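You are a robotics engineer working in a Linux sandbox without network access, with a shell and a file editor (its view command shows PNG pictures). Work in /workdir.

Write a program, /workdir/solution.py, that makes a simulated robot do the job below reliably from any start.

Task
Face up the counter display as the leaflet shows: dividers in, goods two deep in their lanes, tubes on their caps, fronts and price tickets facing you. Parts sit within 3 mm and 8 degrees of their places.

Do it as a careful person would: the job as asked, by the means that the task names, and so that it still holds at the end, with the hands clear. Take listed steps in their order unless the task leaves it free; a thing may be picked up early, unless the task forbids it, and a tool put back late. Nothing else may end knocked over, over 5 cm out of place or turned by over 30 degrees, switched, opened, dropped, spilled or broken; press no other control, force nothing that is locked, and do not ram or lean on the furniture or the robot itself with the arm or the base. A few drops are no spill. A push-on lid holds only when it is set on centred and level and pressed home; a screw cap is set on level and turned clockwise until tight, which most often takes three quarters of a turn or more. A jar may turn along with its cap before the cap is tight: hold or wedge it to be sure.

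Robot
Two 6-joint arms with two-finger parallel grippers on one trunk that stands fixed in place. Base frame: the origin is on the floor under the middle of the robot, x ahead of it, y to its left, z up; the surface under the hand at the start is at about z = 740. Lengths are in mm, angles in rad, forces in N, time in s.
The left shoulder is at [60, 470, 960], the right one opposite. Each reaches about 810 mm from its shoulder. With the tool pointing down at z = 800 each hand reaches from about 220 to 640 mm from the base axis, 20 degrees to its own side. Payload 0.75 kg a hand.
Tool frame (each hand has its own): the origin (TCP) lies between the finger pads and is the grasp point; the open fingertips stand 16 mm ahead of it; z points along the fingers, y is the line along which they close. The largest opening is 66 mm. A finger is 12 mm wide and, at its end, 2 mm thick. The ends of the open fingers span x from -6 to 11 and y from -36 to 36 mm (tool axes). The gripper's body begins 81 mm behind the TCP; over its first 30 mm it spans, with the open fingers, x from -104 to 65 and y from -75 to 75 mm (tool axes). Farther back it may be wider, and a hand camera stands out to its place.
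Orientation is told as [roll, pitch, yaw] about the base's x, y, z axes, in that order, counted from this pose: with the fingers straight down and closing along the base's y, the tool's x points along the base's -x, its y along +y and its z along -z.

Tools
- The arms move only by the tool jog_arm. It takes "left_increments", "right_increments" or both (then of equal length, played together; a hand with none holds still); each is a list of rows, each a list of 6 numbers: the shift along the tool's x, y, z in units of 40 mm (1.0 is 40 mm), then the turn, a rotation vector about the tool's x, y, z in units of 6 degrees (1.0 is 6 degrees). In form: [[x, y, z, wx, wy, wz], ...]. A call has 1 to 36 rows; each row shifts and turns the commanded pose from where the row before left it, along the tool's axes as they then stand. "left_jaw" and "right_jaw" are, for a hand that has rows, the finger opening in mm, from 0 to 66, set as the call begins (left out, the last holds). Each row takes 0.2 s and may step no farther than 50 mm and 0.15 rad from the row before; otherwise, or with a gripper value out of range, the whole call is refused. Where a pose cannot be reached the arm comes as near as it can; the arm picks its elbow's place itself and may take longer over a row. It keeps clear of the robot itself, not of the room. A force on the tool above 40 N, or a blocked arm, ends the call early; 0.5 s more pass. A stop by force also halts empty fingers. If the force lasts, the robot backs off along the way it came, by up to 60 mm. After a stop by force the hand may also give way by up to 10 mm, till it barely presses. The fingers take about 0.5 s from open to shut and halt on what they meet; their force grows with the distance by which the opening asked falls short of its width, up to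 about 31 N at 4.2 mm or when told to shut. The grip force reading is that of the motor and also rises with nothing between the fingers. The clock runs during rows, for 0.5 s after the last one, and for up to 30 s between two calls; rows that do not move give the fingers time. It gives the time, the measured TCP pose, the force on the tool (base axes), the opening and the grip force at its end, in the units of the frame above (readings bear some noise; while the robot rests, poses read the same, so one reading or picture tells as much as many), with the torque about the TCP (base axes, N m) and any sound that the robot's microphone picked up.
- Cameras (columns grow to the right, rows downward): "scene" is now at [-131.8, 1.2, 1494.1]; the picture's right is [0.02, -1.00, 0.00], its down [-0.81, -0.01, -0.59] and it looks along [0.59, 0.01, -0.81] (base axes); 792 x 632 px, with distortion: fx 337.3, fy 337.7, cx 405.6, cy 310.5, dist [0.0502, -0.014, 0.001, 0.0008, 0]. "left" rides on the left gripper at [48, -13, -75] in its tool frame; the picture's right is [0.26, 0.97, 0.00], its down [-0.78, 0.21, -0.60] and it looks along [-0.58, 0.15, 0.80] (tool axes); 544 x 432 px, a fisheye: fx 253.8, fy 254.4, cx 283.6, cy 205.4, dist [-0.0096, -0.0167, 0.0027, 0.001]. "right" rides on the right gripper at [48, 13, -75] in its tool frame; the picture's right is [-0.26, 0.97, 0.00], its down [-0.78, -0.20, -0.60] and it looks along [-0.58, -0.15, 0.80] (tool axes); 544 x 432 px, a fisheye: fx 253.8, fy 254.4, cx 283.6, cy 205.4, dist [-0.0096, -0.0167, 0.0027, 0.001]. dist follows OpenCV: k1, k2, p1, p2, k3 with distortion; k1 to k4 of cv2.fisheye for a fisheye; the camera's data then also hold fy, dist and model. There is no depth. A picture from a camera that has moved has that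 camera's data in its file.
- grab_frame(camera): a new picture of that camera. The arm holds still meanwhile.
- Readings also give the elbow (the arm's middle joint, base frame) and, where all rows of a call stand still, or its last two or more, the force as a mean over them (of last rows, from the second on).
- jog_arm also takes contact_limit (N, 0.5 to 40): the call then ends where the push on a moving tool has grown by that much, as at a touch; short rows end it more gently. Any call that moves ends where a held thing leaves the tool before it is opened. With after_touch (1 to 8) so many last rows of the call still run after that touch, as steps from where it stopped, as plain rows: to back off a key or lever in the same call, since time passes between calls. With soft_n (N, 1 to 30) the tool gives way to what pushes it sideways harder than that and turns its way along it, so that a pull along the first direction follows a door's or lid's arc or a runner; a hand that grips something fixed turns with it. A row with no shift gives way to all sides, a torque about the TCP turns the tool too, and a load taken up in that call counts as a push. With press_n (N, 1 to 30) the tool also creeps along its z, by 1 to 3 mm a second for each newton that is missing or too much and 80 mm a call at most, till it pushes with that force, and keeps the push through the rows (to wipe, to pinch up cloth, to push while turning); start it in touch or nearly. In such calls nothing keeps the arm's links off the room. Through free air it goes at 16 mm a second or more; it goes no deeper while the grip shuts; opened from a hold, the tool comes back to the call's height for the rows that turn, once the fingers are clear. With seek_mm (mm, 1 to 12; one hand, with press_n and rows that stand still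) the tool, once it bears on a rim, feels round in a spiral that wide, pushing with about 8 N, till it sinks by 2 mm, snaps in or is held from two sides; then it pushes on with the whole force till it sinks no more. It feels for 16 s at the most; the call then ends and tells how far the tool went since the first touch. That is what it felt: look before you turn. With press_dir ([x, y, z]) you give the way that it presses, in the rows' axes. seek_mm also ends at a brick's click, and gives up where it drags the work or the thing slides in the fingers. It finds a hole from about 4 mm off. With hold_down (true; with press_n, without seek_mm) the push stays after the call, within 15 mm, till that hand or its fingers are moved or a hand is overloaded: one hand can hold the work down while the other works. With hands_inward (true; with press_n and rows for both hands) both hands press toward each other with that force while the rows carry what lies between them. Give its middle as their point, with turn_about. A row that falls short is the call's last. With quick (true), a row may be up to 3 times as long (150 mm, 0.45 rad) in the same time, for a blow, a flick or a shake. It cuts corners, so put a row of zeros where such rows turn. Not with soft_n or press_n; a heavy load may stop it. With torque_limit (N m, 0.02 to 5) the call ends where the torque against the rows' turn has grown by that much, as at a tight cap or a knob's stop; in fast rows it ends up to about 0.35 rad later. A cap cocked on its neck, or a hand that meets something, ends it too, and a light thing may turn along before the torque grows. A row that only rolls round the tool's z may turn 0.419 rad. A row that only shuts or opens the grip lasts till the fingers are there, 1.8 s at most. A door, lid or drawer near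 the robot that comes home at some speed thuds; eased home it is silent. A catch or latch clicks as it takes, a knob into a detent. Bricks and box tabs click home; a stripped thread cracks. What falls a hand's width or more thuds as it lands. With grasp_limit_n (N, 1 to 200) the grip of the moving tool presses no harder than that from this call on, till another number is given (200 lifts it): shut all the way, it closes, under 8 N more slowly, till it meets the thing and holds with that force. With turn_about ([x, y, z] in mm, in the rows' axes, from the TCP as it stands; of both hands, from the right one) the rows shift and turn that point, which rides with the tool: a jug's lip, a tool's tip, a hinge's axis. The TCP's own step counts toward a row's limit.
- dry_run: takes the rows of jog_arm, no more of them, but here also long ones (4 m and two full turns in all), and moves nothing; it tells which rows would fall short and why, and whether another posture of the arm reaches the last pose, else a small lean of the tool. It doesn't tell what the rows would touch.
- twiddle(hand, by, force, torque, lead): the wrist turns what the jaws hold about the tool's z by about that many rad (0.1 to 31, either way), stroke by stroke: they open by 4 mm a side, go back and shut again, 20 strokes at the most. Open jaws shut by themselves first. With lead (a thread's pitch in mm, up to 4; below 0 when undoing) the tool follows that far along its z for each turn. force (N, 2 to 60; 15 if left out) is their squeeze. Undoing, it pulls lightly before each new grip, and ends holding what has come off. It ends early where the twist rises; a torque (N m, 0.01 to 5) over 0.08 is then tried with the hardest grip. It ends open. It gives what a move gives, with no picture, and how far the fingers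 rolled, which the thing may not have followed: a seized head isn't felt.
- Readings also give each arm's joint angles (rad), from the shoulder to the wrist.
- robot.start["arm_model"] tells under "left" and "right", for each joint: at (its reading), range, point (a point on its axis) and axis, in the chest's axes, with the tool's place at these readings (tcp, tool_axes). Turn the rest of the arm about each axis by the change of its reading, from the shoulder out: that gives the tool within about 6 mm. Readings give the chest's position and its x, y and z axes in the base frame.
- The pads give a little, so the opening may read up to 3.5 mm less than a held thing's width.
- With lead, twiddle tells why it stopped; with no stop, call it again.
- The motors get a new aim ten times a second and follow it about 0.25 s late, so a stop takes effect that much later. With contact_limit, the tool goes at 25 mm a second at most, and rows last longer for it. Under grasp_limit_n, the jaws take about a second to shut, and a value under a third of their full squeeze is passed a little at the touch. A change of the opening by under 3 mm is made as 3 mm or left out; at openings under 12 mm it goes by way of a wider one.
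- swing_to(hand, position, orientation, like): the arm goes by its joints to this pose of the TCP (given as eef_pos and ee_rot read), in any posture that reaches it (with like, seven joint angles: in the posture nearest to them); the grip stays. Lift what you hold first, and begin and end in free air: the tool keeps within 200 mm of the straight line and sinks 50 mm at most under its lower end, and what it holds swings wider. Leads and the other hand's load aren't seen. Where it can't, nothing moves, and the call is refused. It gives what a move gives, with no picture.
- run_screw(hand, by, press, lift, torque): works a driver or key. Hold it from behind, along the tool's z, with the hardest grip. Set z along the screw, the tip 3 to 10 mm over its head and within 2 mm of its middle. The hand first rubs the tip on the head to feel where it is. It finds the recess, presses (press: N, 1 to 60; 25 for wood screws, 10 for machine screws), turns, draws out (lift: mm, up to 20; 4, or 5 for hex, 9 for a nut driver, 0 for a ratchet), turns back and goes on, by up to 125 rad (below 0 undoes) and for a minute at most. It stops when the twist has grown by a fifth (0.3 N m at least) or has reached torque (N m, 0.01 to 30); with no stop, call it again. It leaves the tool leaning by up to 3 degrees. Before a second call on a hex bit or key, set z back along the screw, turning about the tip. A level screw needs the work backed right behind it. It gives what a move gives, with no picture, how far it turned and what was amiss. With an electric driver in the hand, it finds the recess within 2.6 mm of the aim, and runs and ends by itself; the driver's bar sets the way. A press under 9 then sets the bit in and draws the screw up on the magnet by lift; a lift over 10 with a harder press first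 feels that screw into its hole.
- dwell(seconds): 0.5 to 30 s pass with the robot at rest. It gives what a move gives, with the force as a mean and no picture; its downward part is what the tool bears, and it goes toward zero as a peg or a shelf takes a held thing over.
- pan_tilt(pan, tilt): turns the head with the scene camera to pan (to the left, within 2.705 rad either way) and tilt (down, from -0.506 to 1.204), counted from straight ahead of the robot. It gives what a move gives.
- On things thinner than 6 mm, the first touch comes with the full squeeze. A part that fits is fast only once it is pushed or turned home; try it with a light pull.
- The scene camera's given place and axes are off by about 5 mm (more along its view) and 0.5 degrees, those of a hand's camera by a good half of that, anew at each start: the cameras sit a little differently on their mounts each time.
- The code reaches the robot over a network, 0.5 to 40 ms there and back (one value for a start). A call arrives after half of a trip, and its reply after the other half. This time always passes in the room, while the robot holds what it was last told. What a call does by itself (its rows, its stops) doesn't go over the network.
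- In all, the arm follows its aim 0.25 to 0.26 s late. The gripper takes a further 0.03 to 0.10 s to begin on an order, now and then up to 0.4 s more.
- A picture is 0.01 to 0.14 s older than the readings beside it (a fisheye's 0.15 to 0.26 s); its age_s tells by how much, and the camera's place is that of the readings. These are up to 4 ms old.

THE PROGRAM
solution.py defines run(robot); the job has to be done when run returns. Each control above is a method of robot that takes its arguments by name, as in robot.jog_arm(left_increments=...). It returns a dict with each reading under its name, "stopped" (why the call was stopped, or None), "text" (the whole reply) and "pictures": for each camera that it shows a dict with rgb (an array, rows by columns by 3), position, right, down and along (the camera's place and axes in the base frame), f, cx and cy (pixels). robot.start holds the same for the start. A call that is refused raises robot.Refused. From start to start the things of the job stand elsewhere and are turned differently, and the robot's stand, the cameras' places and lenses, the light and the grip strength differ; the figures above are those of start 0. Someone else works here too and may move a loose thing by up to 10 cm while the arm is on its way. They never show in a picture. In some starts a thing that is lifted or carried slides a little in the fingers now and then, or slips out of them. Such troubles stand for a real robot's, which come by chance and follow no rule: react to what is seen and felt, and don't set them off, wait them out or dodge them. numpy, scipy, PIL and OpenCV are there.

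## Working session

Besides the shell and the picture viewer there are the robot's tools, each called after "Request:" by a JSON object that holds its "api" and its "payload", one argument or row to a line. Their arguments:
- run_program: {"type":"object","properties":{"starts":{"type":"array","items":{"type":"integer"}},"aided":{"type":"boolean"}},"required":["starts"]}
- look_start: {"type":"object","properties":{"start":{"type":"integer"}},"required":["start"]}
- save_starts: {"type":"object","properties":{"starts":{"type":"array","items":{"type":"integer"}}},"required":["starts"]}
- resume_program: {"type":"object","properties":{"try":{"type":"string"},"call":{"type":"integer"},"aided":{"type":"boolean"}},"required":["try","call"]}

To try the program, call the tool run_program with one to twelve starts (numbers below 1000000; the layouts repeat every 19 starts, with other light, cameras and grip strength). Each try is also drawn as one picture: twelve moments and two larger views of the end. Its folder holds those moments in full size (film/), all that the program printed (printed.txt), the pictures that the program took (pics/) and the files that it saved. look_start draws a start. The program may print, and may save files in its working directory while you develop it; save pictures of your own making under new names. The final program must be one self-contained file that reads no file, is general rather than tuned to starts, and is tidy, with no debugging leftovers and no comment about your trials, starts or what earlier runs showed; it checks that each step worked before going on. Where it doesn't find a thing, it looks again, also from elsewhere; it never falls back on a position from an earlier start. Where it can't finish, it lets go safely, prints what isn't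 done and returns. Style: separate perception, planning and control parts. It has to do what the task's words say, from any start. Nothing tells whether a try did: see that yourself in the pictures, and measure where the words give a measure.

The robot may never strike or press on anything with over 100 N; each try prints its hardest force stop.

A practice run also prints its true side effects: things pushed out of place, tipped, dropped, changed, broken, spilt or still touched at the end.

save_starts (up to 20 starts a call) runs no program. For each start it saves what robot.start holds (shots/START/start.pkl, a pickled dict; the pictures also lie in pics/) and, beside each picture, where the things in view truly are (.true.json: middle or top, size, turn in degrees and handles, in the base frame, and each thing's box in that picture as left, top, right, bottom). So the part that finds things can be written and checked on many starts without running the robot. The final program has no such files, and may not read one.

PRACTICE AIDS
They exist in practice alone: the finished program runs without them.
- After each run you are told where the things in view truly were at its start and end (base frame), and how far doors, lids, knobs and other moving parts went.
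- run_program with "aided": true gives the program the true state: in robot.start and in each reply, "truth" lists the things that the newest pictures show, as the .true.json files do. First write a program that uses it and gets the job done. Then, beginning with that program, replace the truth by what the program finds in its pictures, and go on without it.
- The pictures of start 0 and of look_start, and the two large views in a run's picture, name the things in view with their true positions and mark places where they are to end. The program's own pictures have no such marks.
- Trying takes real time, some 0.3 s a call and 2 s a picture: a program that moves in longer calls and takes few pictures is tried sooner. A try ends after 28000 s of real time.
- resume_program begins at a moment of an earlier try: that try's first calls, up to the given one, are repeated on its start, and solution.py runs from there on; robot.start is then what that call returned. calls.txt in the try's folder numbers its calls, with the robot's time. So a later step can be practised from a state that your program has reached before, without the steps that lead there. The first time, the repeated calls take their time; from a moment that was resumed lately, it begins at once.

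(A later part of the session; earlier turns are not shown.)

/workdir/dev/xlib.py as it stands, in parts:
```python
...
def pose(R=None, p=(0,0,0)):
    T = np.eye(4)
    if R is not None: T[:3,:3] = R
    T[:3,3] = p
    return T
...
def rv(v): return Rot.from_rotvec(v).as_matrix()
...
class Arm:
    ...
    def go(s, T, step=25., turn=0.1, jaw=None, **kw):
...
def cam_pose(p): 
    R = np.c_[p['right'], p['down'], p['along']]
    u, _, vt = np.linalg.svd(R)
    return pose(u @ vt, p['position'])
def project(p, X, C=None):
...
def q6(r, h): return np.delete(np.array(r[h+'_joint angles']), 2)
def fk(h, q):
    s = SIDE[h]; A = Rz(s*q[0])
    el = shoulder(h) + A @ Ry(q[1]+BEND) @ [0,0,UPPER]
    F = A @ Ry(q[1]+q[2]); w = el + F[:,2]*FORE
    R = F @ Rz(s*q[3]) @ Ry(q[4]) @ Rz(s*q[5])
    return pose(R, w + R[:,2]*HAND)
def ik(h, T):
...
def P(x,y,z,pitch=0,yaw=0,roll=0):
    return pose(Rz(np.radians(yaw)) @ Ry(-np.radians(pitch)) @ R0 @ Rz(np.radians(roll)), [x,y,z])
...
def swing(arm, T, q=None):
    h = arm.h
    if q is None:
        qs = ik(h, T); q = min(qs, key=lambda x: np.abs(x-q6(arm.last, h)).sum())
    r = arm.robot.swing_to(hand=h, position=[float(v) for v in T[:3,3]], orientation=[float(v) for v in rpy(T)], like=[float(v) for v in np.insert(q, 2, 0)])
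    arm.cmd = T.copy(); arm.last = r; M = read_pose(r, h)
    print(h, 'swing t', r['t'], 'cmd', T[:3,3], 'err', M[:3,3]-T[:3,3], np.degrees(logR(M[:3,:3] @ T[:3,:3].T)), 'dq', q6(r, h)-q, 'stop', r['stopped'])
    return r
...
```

View /workdir/v/a.png

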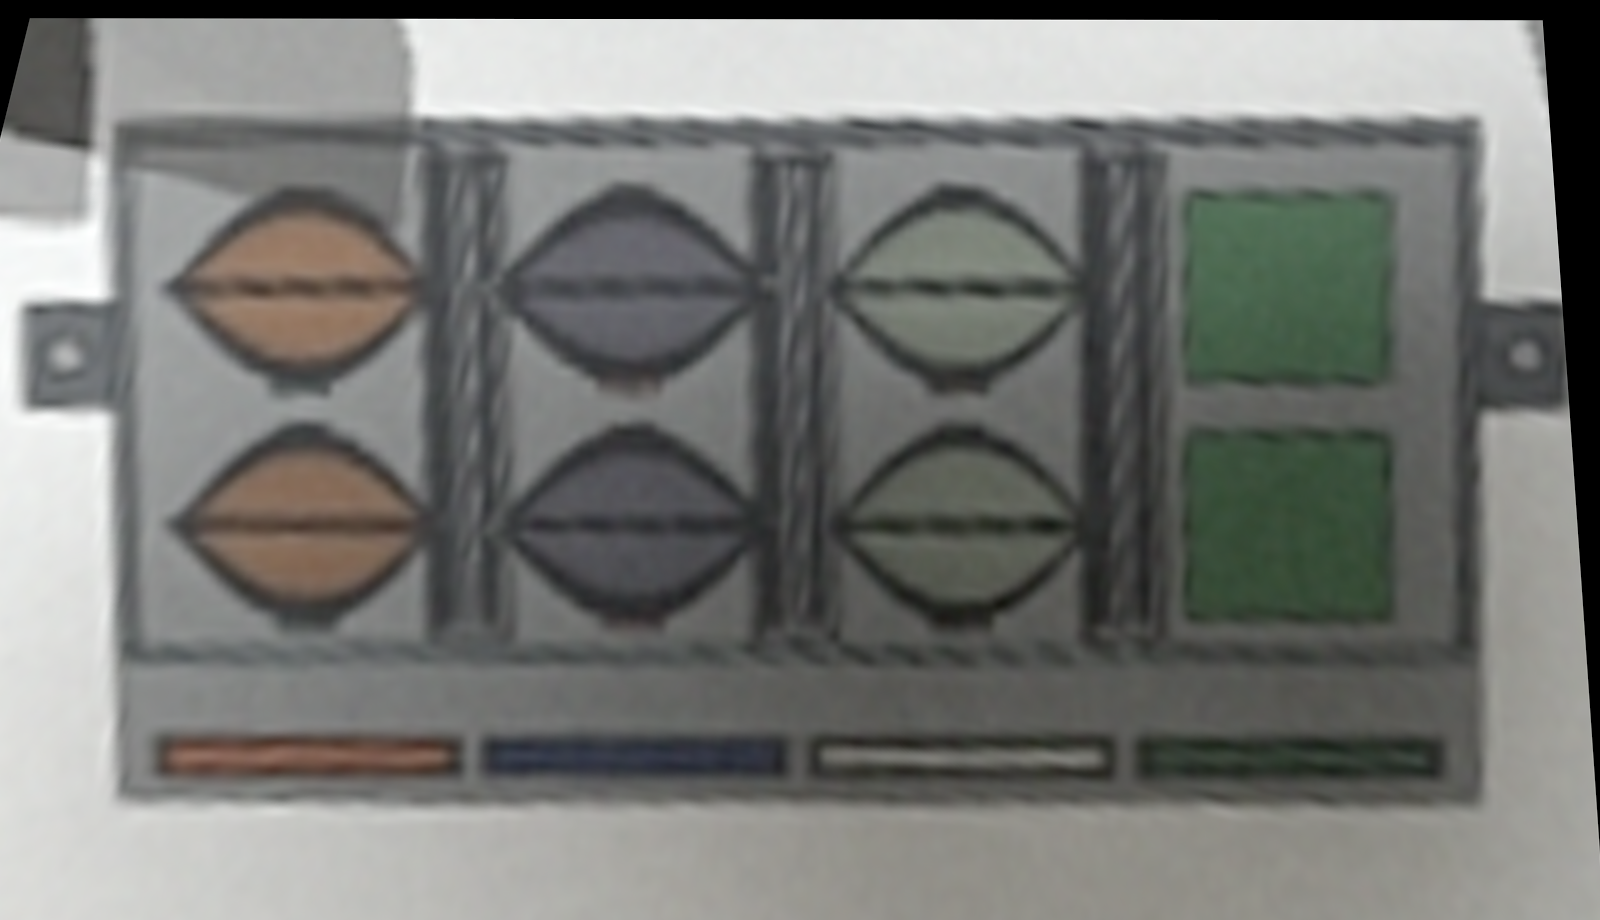

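View /workdir/v/b.png

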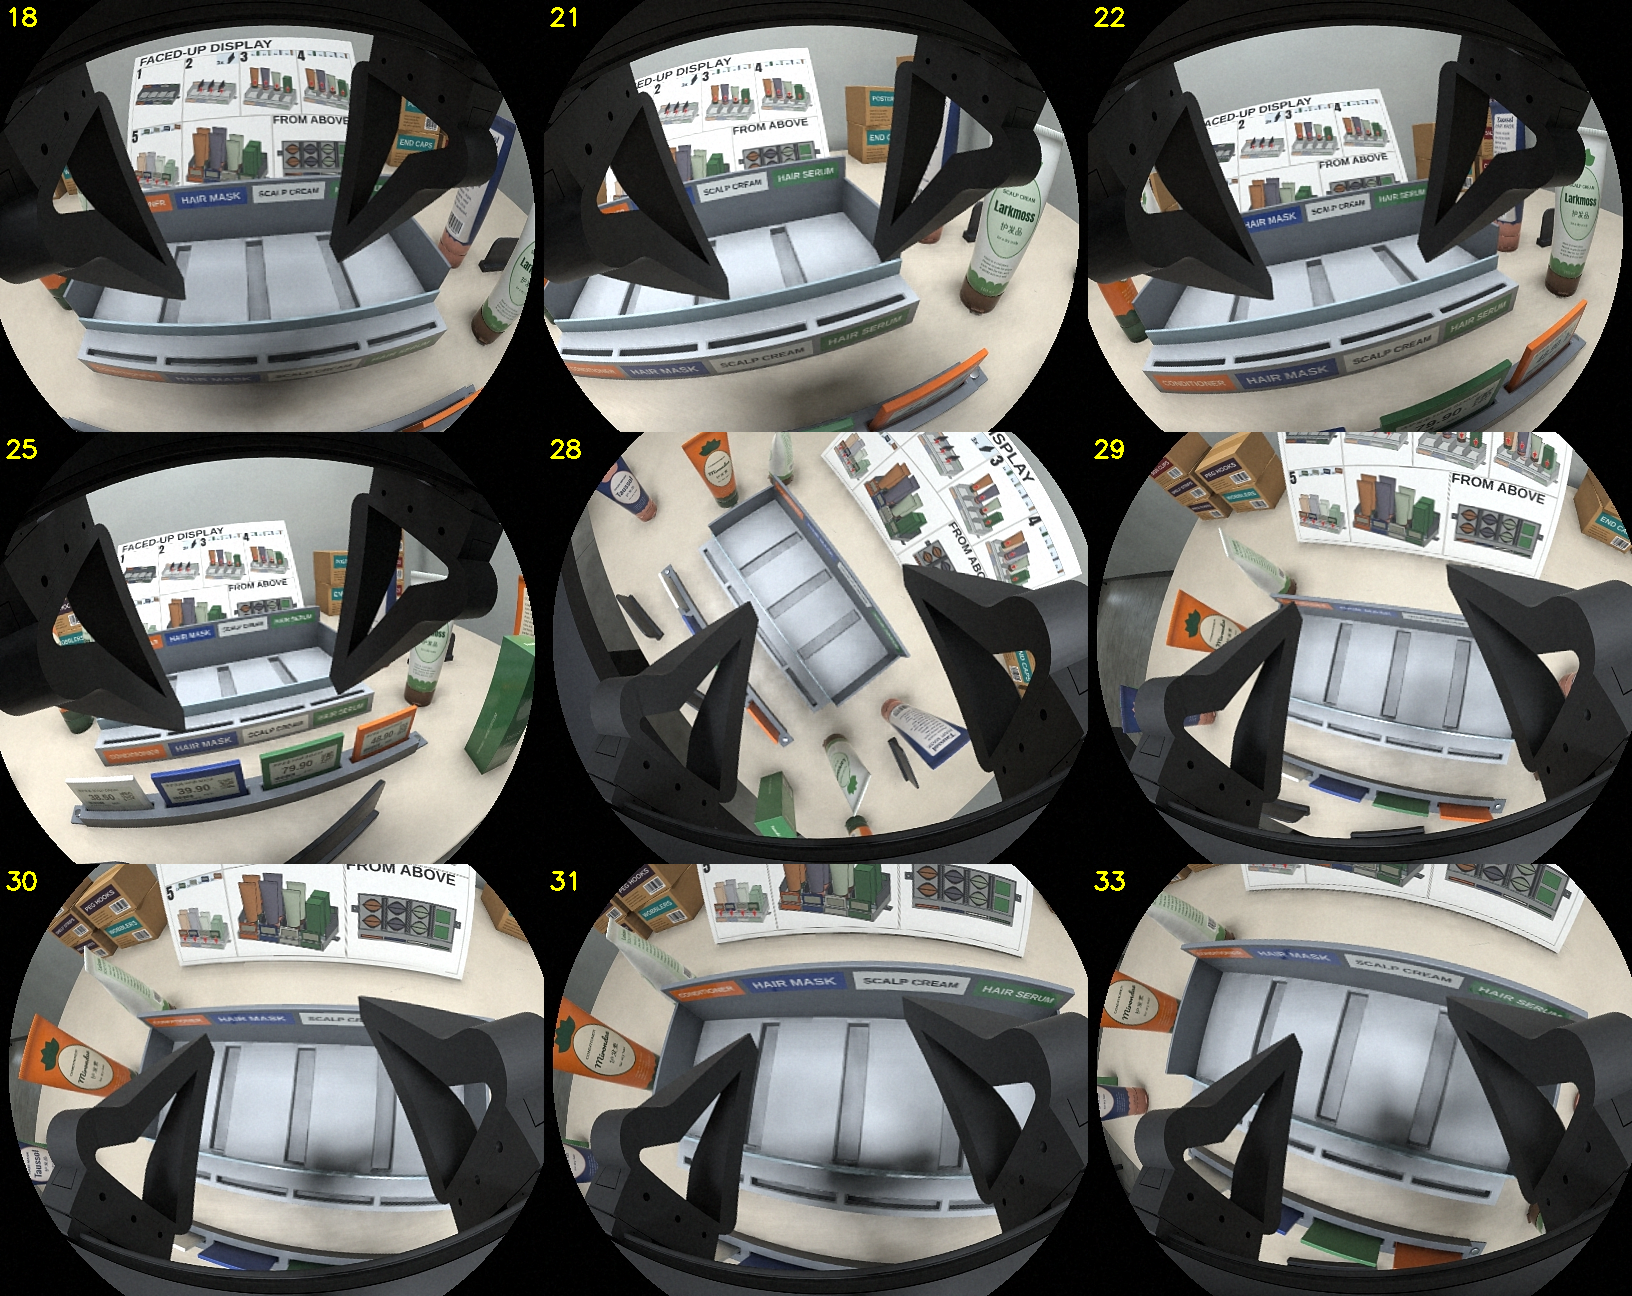

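```bash
cd /workdir/dev; python3 - <<'EOF'
exec(open('xlib.py').read())
log=pickle.load(open('../runs/004_start18/log.pkl','rb'))
ims=[list(r['pictures'].values())[0]['rgb'][:,:,::-1] for r in log]
a=cv2.rotate(ims[21],cv2.ROTATE_180)[140:432,140:500]
cv2.imwrite('../v/a.png',cv2.resize(a,None,fx=4,fy=4,interpolation=cv2.INTER_CUBIC))
a=cv2.rotate(ims[25],cv2.ROTATE_180)[160:432,50:460]
cv2.imwrite('../v/b.png',cv2.resize(a,None,fx=4,fy=4,interpolation=cv2.INTER_CUBIC))
EOF
```

```text
(no output)
```

View /workdir/v/a.png

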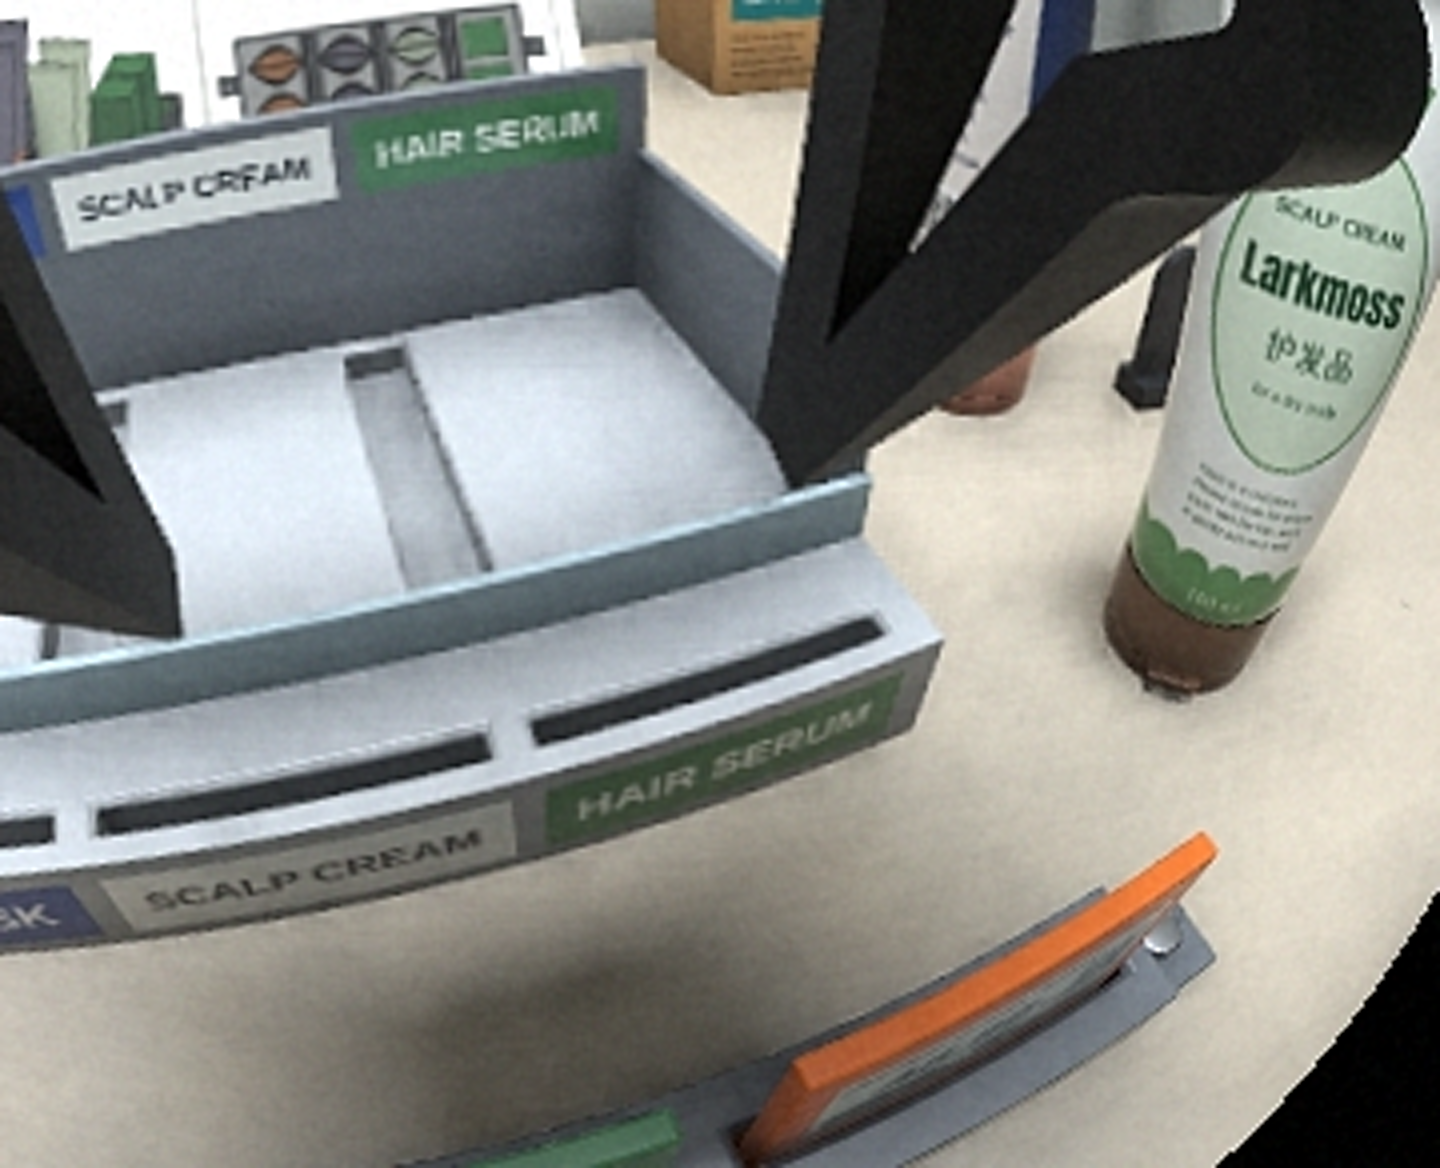

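View /workdir/v/b.png

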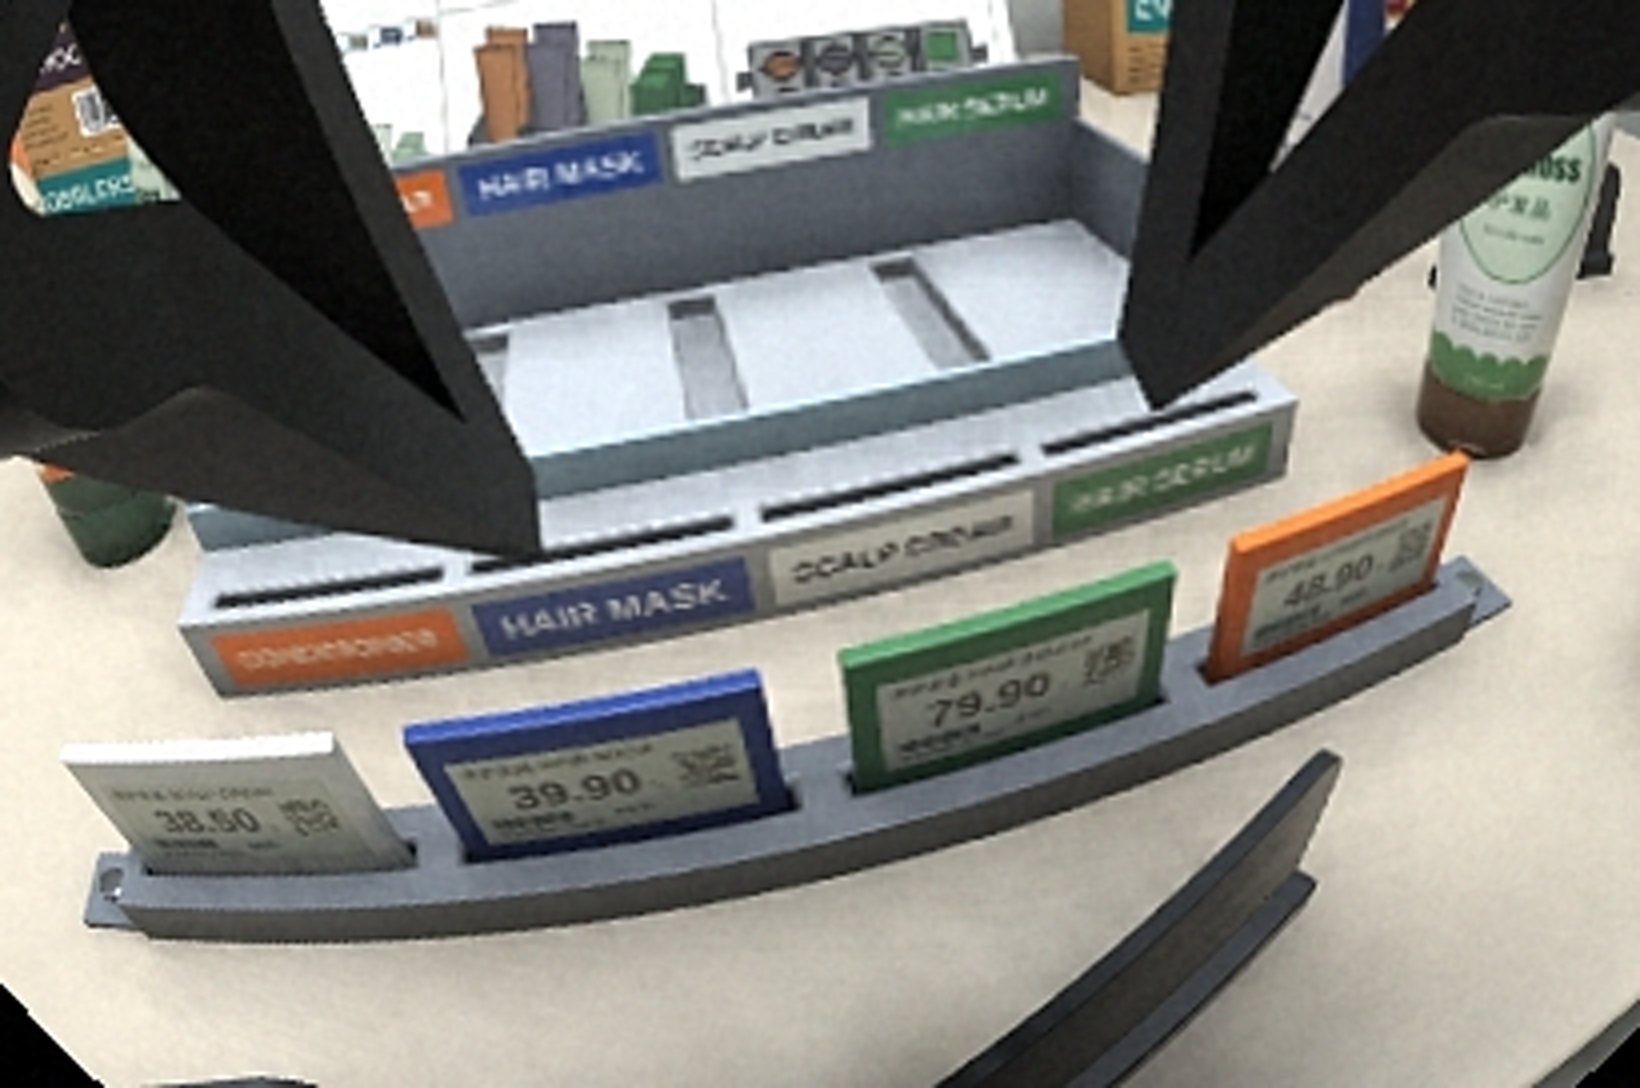

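```bash
cd /workdir/dev; cat > ba0.py <<'EOF'
exec(open('xlib.py').read())
from scipy.optimize import least_squares
log=pickle.load(open('../runs/004_start18/log.pkl','rb'))
pics=[list(r['pictures'].values())[0] for r in log]
# frame: rack centre line x=0 (true x 358), y=0 rack centre (-150.5), z=0 table
pr=dict(xf=75,xb=236,W=166,H=30,hb=110,hs=80,hl=52,xl=112,gb=231,gw=9,gd=8,pitch=81,sx=86,sw=4,sl=37,wi=162,lb0=80,lb1=105,lw=38,lf0=4,lf1=26,rw=12,rh=20,rl=175,rt=195,yc=0)
def pts(p):
    g=type('o',(),p); P=g.pitch; y=g.yc
    A=[((643,68),(g.xb,y-g.W,g.hb)),((643,150),(g.xb,y-g.W,g.hs)),((636,288),(g.xb,y-g.wi,g.H)),((343,353),(g.gb,y-P+g.gw,g.H)),((405,345),(g.gb,y-P-g.gw,g.H)),((346,382),(g.gb,y-P+g.gw,g.H-g.gd)),
    ((869,478),(g.xl,y-g.W,g.hl)),((865,533),(g.xl,y-g.W,g.H)),((942,640),(g.xf,y-g.W,g.H)),((916,723),(g.xf,y-g.W,0)),
    ((877,612),(g.sx+g.sw,y-1.5*P-g.sl,g.H)),((889,635),(g.sx-g.sw,y-1.5*P-g.sl,g.H)),((531,718),(g.sx+g.sw,y-1.5*P+g.sl,g.H)),((536,748),(g.sx-g.sw,y-1.5*P+g.sl,g.H)),
    ((489,731),(g.sx+g.sw,y-.5*P-g.sl,g.H)),((494,758),(g.sx-g.sw,y-.5*P-g.sl,g.H)),((95,806),(g.sx+g.sw,y-.5*P+g.sl,g.H)),((100,838),(g.sx-g.sw,y-.5*P+g.sl,g.H)),
    ((50,180),(g.xb,y-.5*P+g.lw,g.lb1)),((330,127),(g.xb,y-.5*P-g.lw,g.lb1)),((339,199),(g.xb,y-.5*P-g.lw,g.lb0)),((68,251),(g.xb,y-.5*P+g.lw,g.lb0)),
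    ((349,123),(g.xb,y-1.5*P+g.lw,g.lb1)),((615,85),(g.xb,y-1.5*P-g.lw,g.lb1)),((617,152),(g.xb,y-1.5*P-g.lw,g.lb0)),((360,195),(g.xb,y-1.5*P+g.lw,g.lb0)),
    ((545,795),(g.xf,y-1.5*P+g.lw,g.lf1)),((905,672),(g.xf,y-1.5*P-g.lw,g.lf1)),((890,725),(g.xf,y-1.5*P-g.lw,g.lf0)),((547,845),(g.xf,y-1.5*P+g.lw,g.lf0)),
    ((100,883),(g.xf,y-.5*P+g.lw,g.lf1)),((513,803),(g.xf,y-.5*P-g.lw,g.lf1)),((518,853),(g.xf,y-.5*P-g.lw,g.lf0)),((133,932),(g.xf,y-.5*P+g.lw,g.lf0)),
    ((1200,830),(2.5,-162.5,56)),((1217,848),(-2.5,-162.5,56)),((795,1057),(2.5,-92.5,56)),((806,1088),(-2.5,-92.5,56))]
    B=[((1078,58),(g.xb,y-g.W,g.hb)),((1076,219),(g.xb,y-g.wi,g.H)),((667,301),(g.gb,y+g.gw,g.H)),((714,296),(g.gb,y-g.gw,g.H)),((870,266),(g.gb,y-P+g.gw,g.H)),((911,258),(g.gb,y-P-g.gw,g.H)),
    ((187,510),(g.xl,y+g.W,g.hl)),((207,549),(g.xl,y+g.W,g.H)),((178,624),(g.xf,y+g.W,g.H)),((218,696),(g.xf,y+g.W,0)),((1296,401),(g.xf,y-g.W,g.H)),((1285,473),(g.xf,y-g.W,0)),
    ((208,636),(g.xf,y+1.5*P+g.lw,g.lf1)),((452,609),(g.xf,y+1.5*P-g.lw,g.lf1)),((467,659),(g.xf,y+1.5*P-g.lw,g.lf0)),((235,684),(g.xf,y+1.5*P+g.lw,g.lf0)),
    ((66,762),(-2.5,162.5,56)),((334,751),(-2.5,92.5,56)),((409,748),(-2.5,77.5,56)),((760,686),(-2.5,7.5,56)),((845,672),(-2.5,-7.5,56)),((1175,573),(-2.5,-77.5,56)),((1237,556),(-2.5,-92.5,56)),((1469,461),(-2.5,-162.5,56)),
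    ((121,904),(-g.rw,g.rl,g.rh)),((150,937),(-g.rw,g.rl,0)),((1474,601),(-g.rw,-g.rl,g.rh)),((1463,634),(-g.rw,-g.rl,0)),((86,922),(-g.rw,g.rt,1.5)),((1510,600),(-g.rw,-g.rt,1.5)),
    ((671,128),(g.xb,y-.5*P+g.lw,g.lb1)),((868,97),(g.xb,y-.5*P-g.lw,g.lb1)),((872,151),(g.xb,y-.5*P-g.lw,g.lb0)),((679,183),(g.xb,y-.5*P+g.lw,g.lb0))]
    return {21:(A,140,140),25:(B,50,160)}
O=np.array([358,-150.5,740]); K=list(pr)
def cam(i,d):
    C=cam_pose(pics[i]); return pose(rv(d[3:])@C[:3,:3],C[:3,3]+d[:3])
def res(x):
    p=dict(zip(K,x[12:])); out=[]
    for j,(i,(L,ox,oy)) in enumerate(pts(p).items()):
        uv=np.array([l[0] for l in L],float); uv=np.array([543,431])-((uv+.5)/4-.5+[ox,oy])
        out.append((project(pics[i],np.array([l[1] for l in L])+O,cam(i,x[6*j:6*j+6]))-uv).ravel())
    return np.concatenate(out)
s=least_squares(res,np.r_[np.zeros(12),list(pr.values())],loss='soft_l1')
print(np.sqrt(np.mean(s.fun**2)),{k:round(float(v),1) for k,v in zip(K,s.x[12:])})
print(s.x[:3],np.degrees(s.x[3:6]),s.x[6:9],np.degrees(s.x[9:12]))
EOF
python3 ba0.py
```

```text
0.5044791031212621 {'xf': 72.9, 'xb': 231.0, 'W': 167.8, 'H': 28.3, 'hb': 98.0, 'hs': 73.0, 'hl': 44.0, 'xl': 107.9, 'gb': 223.1, 'gw': 8.9, 'gd': 8.2, 'pitch': 81.1, 'sx': 82.4, 'sw': 3.3, 'sl': 36.5, 'wi': 165.6, 'lb0': 73.0, 'lb1': 93.9, 'lw': 37.8, 'lf0': 4.4, 'lf1': 22.7, 'rw': 12.0, 'rh': 12.7, 'rl': 173.4, 'rt': 194.1, 'yc': 0.4}
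[ 6.163 -0.895  5.905] [-0.87   1.586 -0.848] [ 4.272 -2.594  5.738] [-1.15   0.939 -0.681]
```

```bash
cd /workdir/dev; cat > e3.py <<'EOF'
def run(robot):
    A = {h: Arm(robot, h) for h in ('left', 'right')}
    log = []
    def rec(tag, h, r, pic=False):
        e = {k: v for k, v in r.items() if k not in ('pictures', 'truth', 'text')}
        e.update(tag=tag, h=h, cmd=A[h].cmd.copy())
        if pic: e['pic'] = robot.grab_frame(camera=h)['pictures'][h]
        log.append(e)
    A['left'].go(P(250, 350, 1080))
    a = A['right']; h = 'right'
    a.go(P(420, -200, 1060, 30, 30))
    T0 = P(520, -70, 920, 50, 20, 180)
    rec('swing', h, swing(a, P(480, -100, 1040, 50, 20, 180)), True)
    rec('go', h, a.go(T0), True)
    for i in range(3): rec('dwell', h, robot.dwell(seconds=2))
    rec('zero', h, robot.jog_arm(right_increments=[[0]*6]*5), True)
    def mv(d, tag, pic=False):
        T = a.cmd.copy(); T[:3,3] += d; rec(tag, h, a.go(T), pic)
    for ax in (2, 1, 0):
        for sg in (1, -1):
            for i in range(10): mv(np.eye(3)[ax]*sg*3, 'step', i in (4, 9))
    for d in ([0,0,5],[0,0,-5],[3,0,0],[0,3,0],[0,0,30],[0,0,-30],[0,0,0], [0,-30,0], [0,30,0]):
        T = a.cmd.copy(); T[:3,3] += d
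        try: rec('swing', h, swing(a, T), True)
        except robot.Refused as e: print('refused', e)
    rec('zero', h, robot.jog_arm(right_increments=[[0]*6]*3), True)
    for i in range(3): mv([0,0,-3], 'step')
    q0 = ik(h, T0); q0 = min(q0, key=lambda x: np.abs(x-q6(a.last, h)).sum())
    up = q0.copy(); up[1] -= 0.08
    rec('go', h, a.go(fk(h, up)), True)
    for j in range(6):
        for d in (0.06, 0.045, 0.03, 0.015, 0, -0.06, -0.045, -0.03, -0.015, 0):
            q = up.copy(); q[j] += d
            rec('j%d' % j, h, a.go(fk(h, q), turn=0.03, step=10), d == 0)
    pickle.dump(log, open('log.pkl', 'wb'))
EOF
cat xlib.py e3.py > ../solution.py
```

```text
(no output)
```

Request:
{"api": "run_program", "payload": {
  "starts": [0],
  "aided": true
}}

```text
start 0: the program ran to its end; ended at 121 s after 180 calls; force stops 0; side effects: none; picture: runs/005_start0/film.png
truly, at the start (base frame, mm): lane divider middle [340.0, 142.0, 767.0], turned -6.0 degrees; lane divider middle [328.0, -76.0, 767.0], turned 135.0 degrees; lane divider middle [402.0, -354.0, 767.0], turned -23.0 degrees; orange tube middle [466.0, 238.0, 835.0], turned 28.0 degrees; orange tube middle [606.0, -459.0, 835.0], turned -111.0 degrees; orange price ticket middle [408.0, -178.0, 770.0], turned -90.0 degrees; navy tube middle [506.0, -303.0, 840.0], turned -92.0 degrees; navy tube middle [384.0, 434.0, 840.0], turned -134.0 degrees; blue price ticket middle [408.0, -8.0, 770.0], turned -90.0 degrees; white tube middle [346.0, 316.0, 825.0], turned -166.0 degrees; white tube middle [499.0, -456.0, 825.0], turned 97.0 degrees; white price ticket middle [408.0, 77.0, 770.0], turned -90.0 degrees; green serum box middle [591.0, -327.0, 807.0], turned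 -168.0 degrees; green serum box middle [612.0, 288.0, 807.0], turned 22.0 degrees; green price ticket middle [408.0, -93.0, 770.0], turned -90.0 degrees
truly, at the end (base frame, mm): lane divider middle [340.0, 142.0, 767.0], turned -6.0 degrees; lane divider middle [328.0, -76.0, 767.0], turned 135.0 degrees; lane divider middle [402.0, -354.0, 767.0], turned -23.0 degrees; orange tube middle [466.0, 238.0, 835.0], turned 28.0 degrees; orange tube middle [606.0, -459.0, 835.0], turned -111.0 degrees; orange price ticket middle [408.0, -178.0, 770.0], turned -90.0 degrees; navy tube middle [506.0, -303.0, 840.0], turned -92.0 degrees; navy tube middle [384.0, 434.0, 840.0], turned -134.0 degrees; blue price ticket middle [408.0, -8.0, 770.0], turned -90.0 degrees; white tube middle [346.0, 316.0, 825.0], turned -166.0 degrees; white tube middle [499.0, -456.0, 825.0], turned 97.0 degrees; white price ticket middle [408.0, 77.0, 770.0], turned -90.0 degrees; green serum box middle [591.0, -327.0, 807.0], turned -168.0 degrees; green serum box middle [612.0, 288.0, 807.0], turned 22.0 degrees; green price ticket middle [408.0, -93.0, 770.0], turned -90.0 degrees; leaflet middle [790.0, 9.0, 873.0], turned -78.0 degrees
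 0.4, -1.916] F [0.2, -0.8, 0.7] gap 66.0 stop None []
right t 111.8 cmd [519.987 -63.453 970.414] err [-0.387 -1.047 -8.614] [-0.508  0.664  0.046] q [0.831, 0.466, 0.0, 1.524, -0.951, 0.419, -1.916] F [-1.7, -1.4, 0.1] gap 66.0 stop None []
right t 112.5 cmd [520.434 -66.253 969.449] err [-0.634 -0.647 -8.949] [-0.553  0.645  0.232] q [0.831, 0.466, 0.0, 1.524, -0.946, 0.433, -1.923] F [-2.6, -2.2, -0.3] gap 66.0 stop None []
right t 113.2 cmd [520.848 -69.068 968.51 ] err [-1.348  0.168 -8.91 ] [-0.505  0.776  0.491] q [0.831, 0.466, 0.0, 1.524, -0.941, 0.443, -1.929] F [-1.8, -2.3, -0.2] gap 66.0 stop None []
right t 114.4 cmd [520.848 -69.068 968.51 ] err [ 0.252 -1.432 -8.21 ] [-0.439  0.456 -0.196] q [0.831, 0.466, 0.0, 1.524, -0.962, 0.452, -1.843] F [0.4, 1.3, 2.1] gap 66.0 stop None []
right t 115.1 cmd [520.848 -69.068 968.51 ] err [-0.548 -1.732 -9.51 ] [-0.613  0.879 -0.225] q [0.831, 0.466, 0.0, 1.524, -0.946, 0.454, -1.873] F [-0.2, -1.6, -0.2] gap 66.0 stop None []
right t 115.8 cmd [520.848 -69.068 968.51 ] err [-0.648 -1.632 -9.41 ] [-0.722  0.705 -0.235] q [0.833, 0.466, 0.0, 1.524, -0.951, 0.456, -1.885] F [-3.0, -4.3, 0.3] gap 66.0 stop None []
right t 116.5 cmd [520.848 -69.068 968.51 ] err [-0.548 -1.732 -9.51 ] [-0.712  0.779 -0.302] q [0.833, 0.468, 0.0, 1.524, -0.951, 0.457, -1.899] F [-4.2, -6.1, 0.3] gap 66.0 stop None []
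right t 117.2 cmd [520.848 -69.068 968.51 ] err [-0.848 -1.432 -9.81 ] [-1.032  0.848  0.077] q [0.833, 0.468, 0.0, 1.522, -0.944, 0.457, -1.927] F [-2.3, -2.9, 0.6] gap 66.0 stop None []
right t 118.3 cmd [520.848 -69.068 968.51 ] err [-0.648 -1.132 -9.61 ] [-0.851  0.812 -0.037] q [0.833, 0.468, 0.0, 1.522, -0.942, 0.456, -1.984] F [-1.9, -3.5, 0.4] gap 66.0 stop None []
right t 119.0 cmd [520.848 -69.068 968.51 ] err [ -1.048  -1.132 -10.11 ] [-1.017  0.95   0.055] q [0.833, 0.468, 0.0, 1.522, -0.935, 0.456, -1.979] F [-1.6, -1.3, 0.0] gap 66.0 stop None []
right t 119.8 cmd [520.848 -69.068 968.51 ] err [-0.048 -1.532 -9.11 ] [-0.932  0.56  -0.097] q [0.833, 0.468, 0.0, 1.522, -0.955, 0.456, -1.948] F [0.2, 1.2, 1.7] gap 66.0 stop None []
right t 120.5 cmd [520.848 -69.068 968.51 ] err [-0.348 -1.432 -9.51 ] [-0.839  0.703 -0.084] q [0.833, 0.468, 0.0, 1.522, -0.948, 0.456, -1.936] F [-1.7, -2.3, 0.5] gap 66.0 stop None []
right t 121.2 cmd [520.848 -69.068 968.51 ] err [-0.448 -1.332 -9.61 ] [-0.764  0.816 -0.232] q [0.833, 0.468, 0.0, 1.522, -0.946, 0.456, -1.92] F [-2.3, -2.2, 0.7] gap 66.0 stop None []
```

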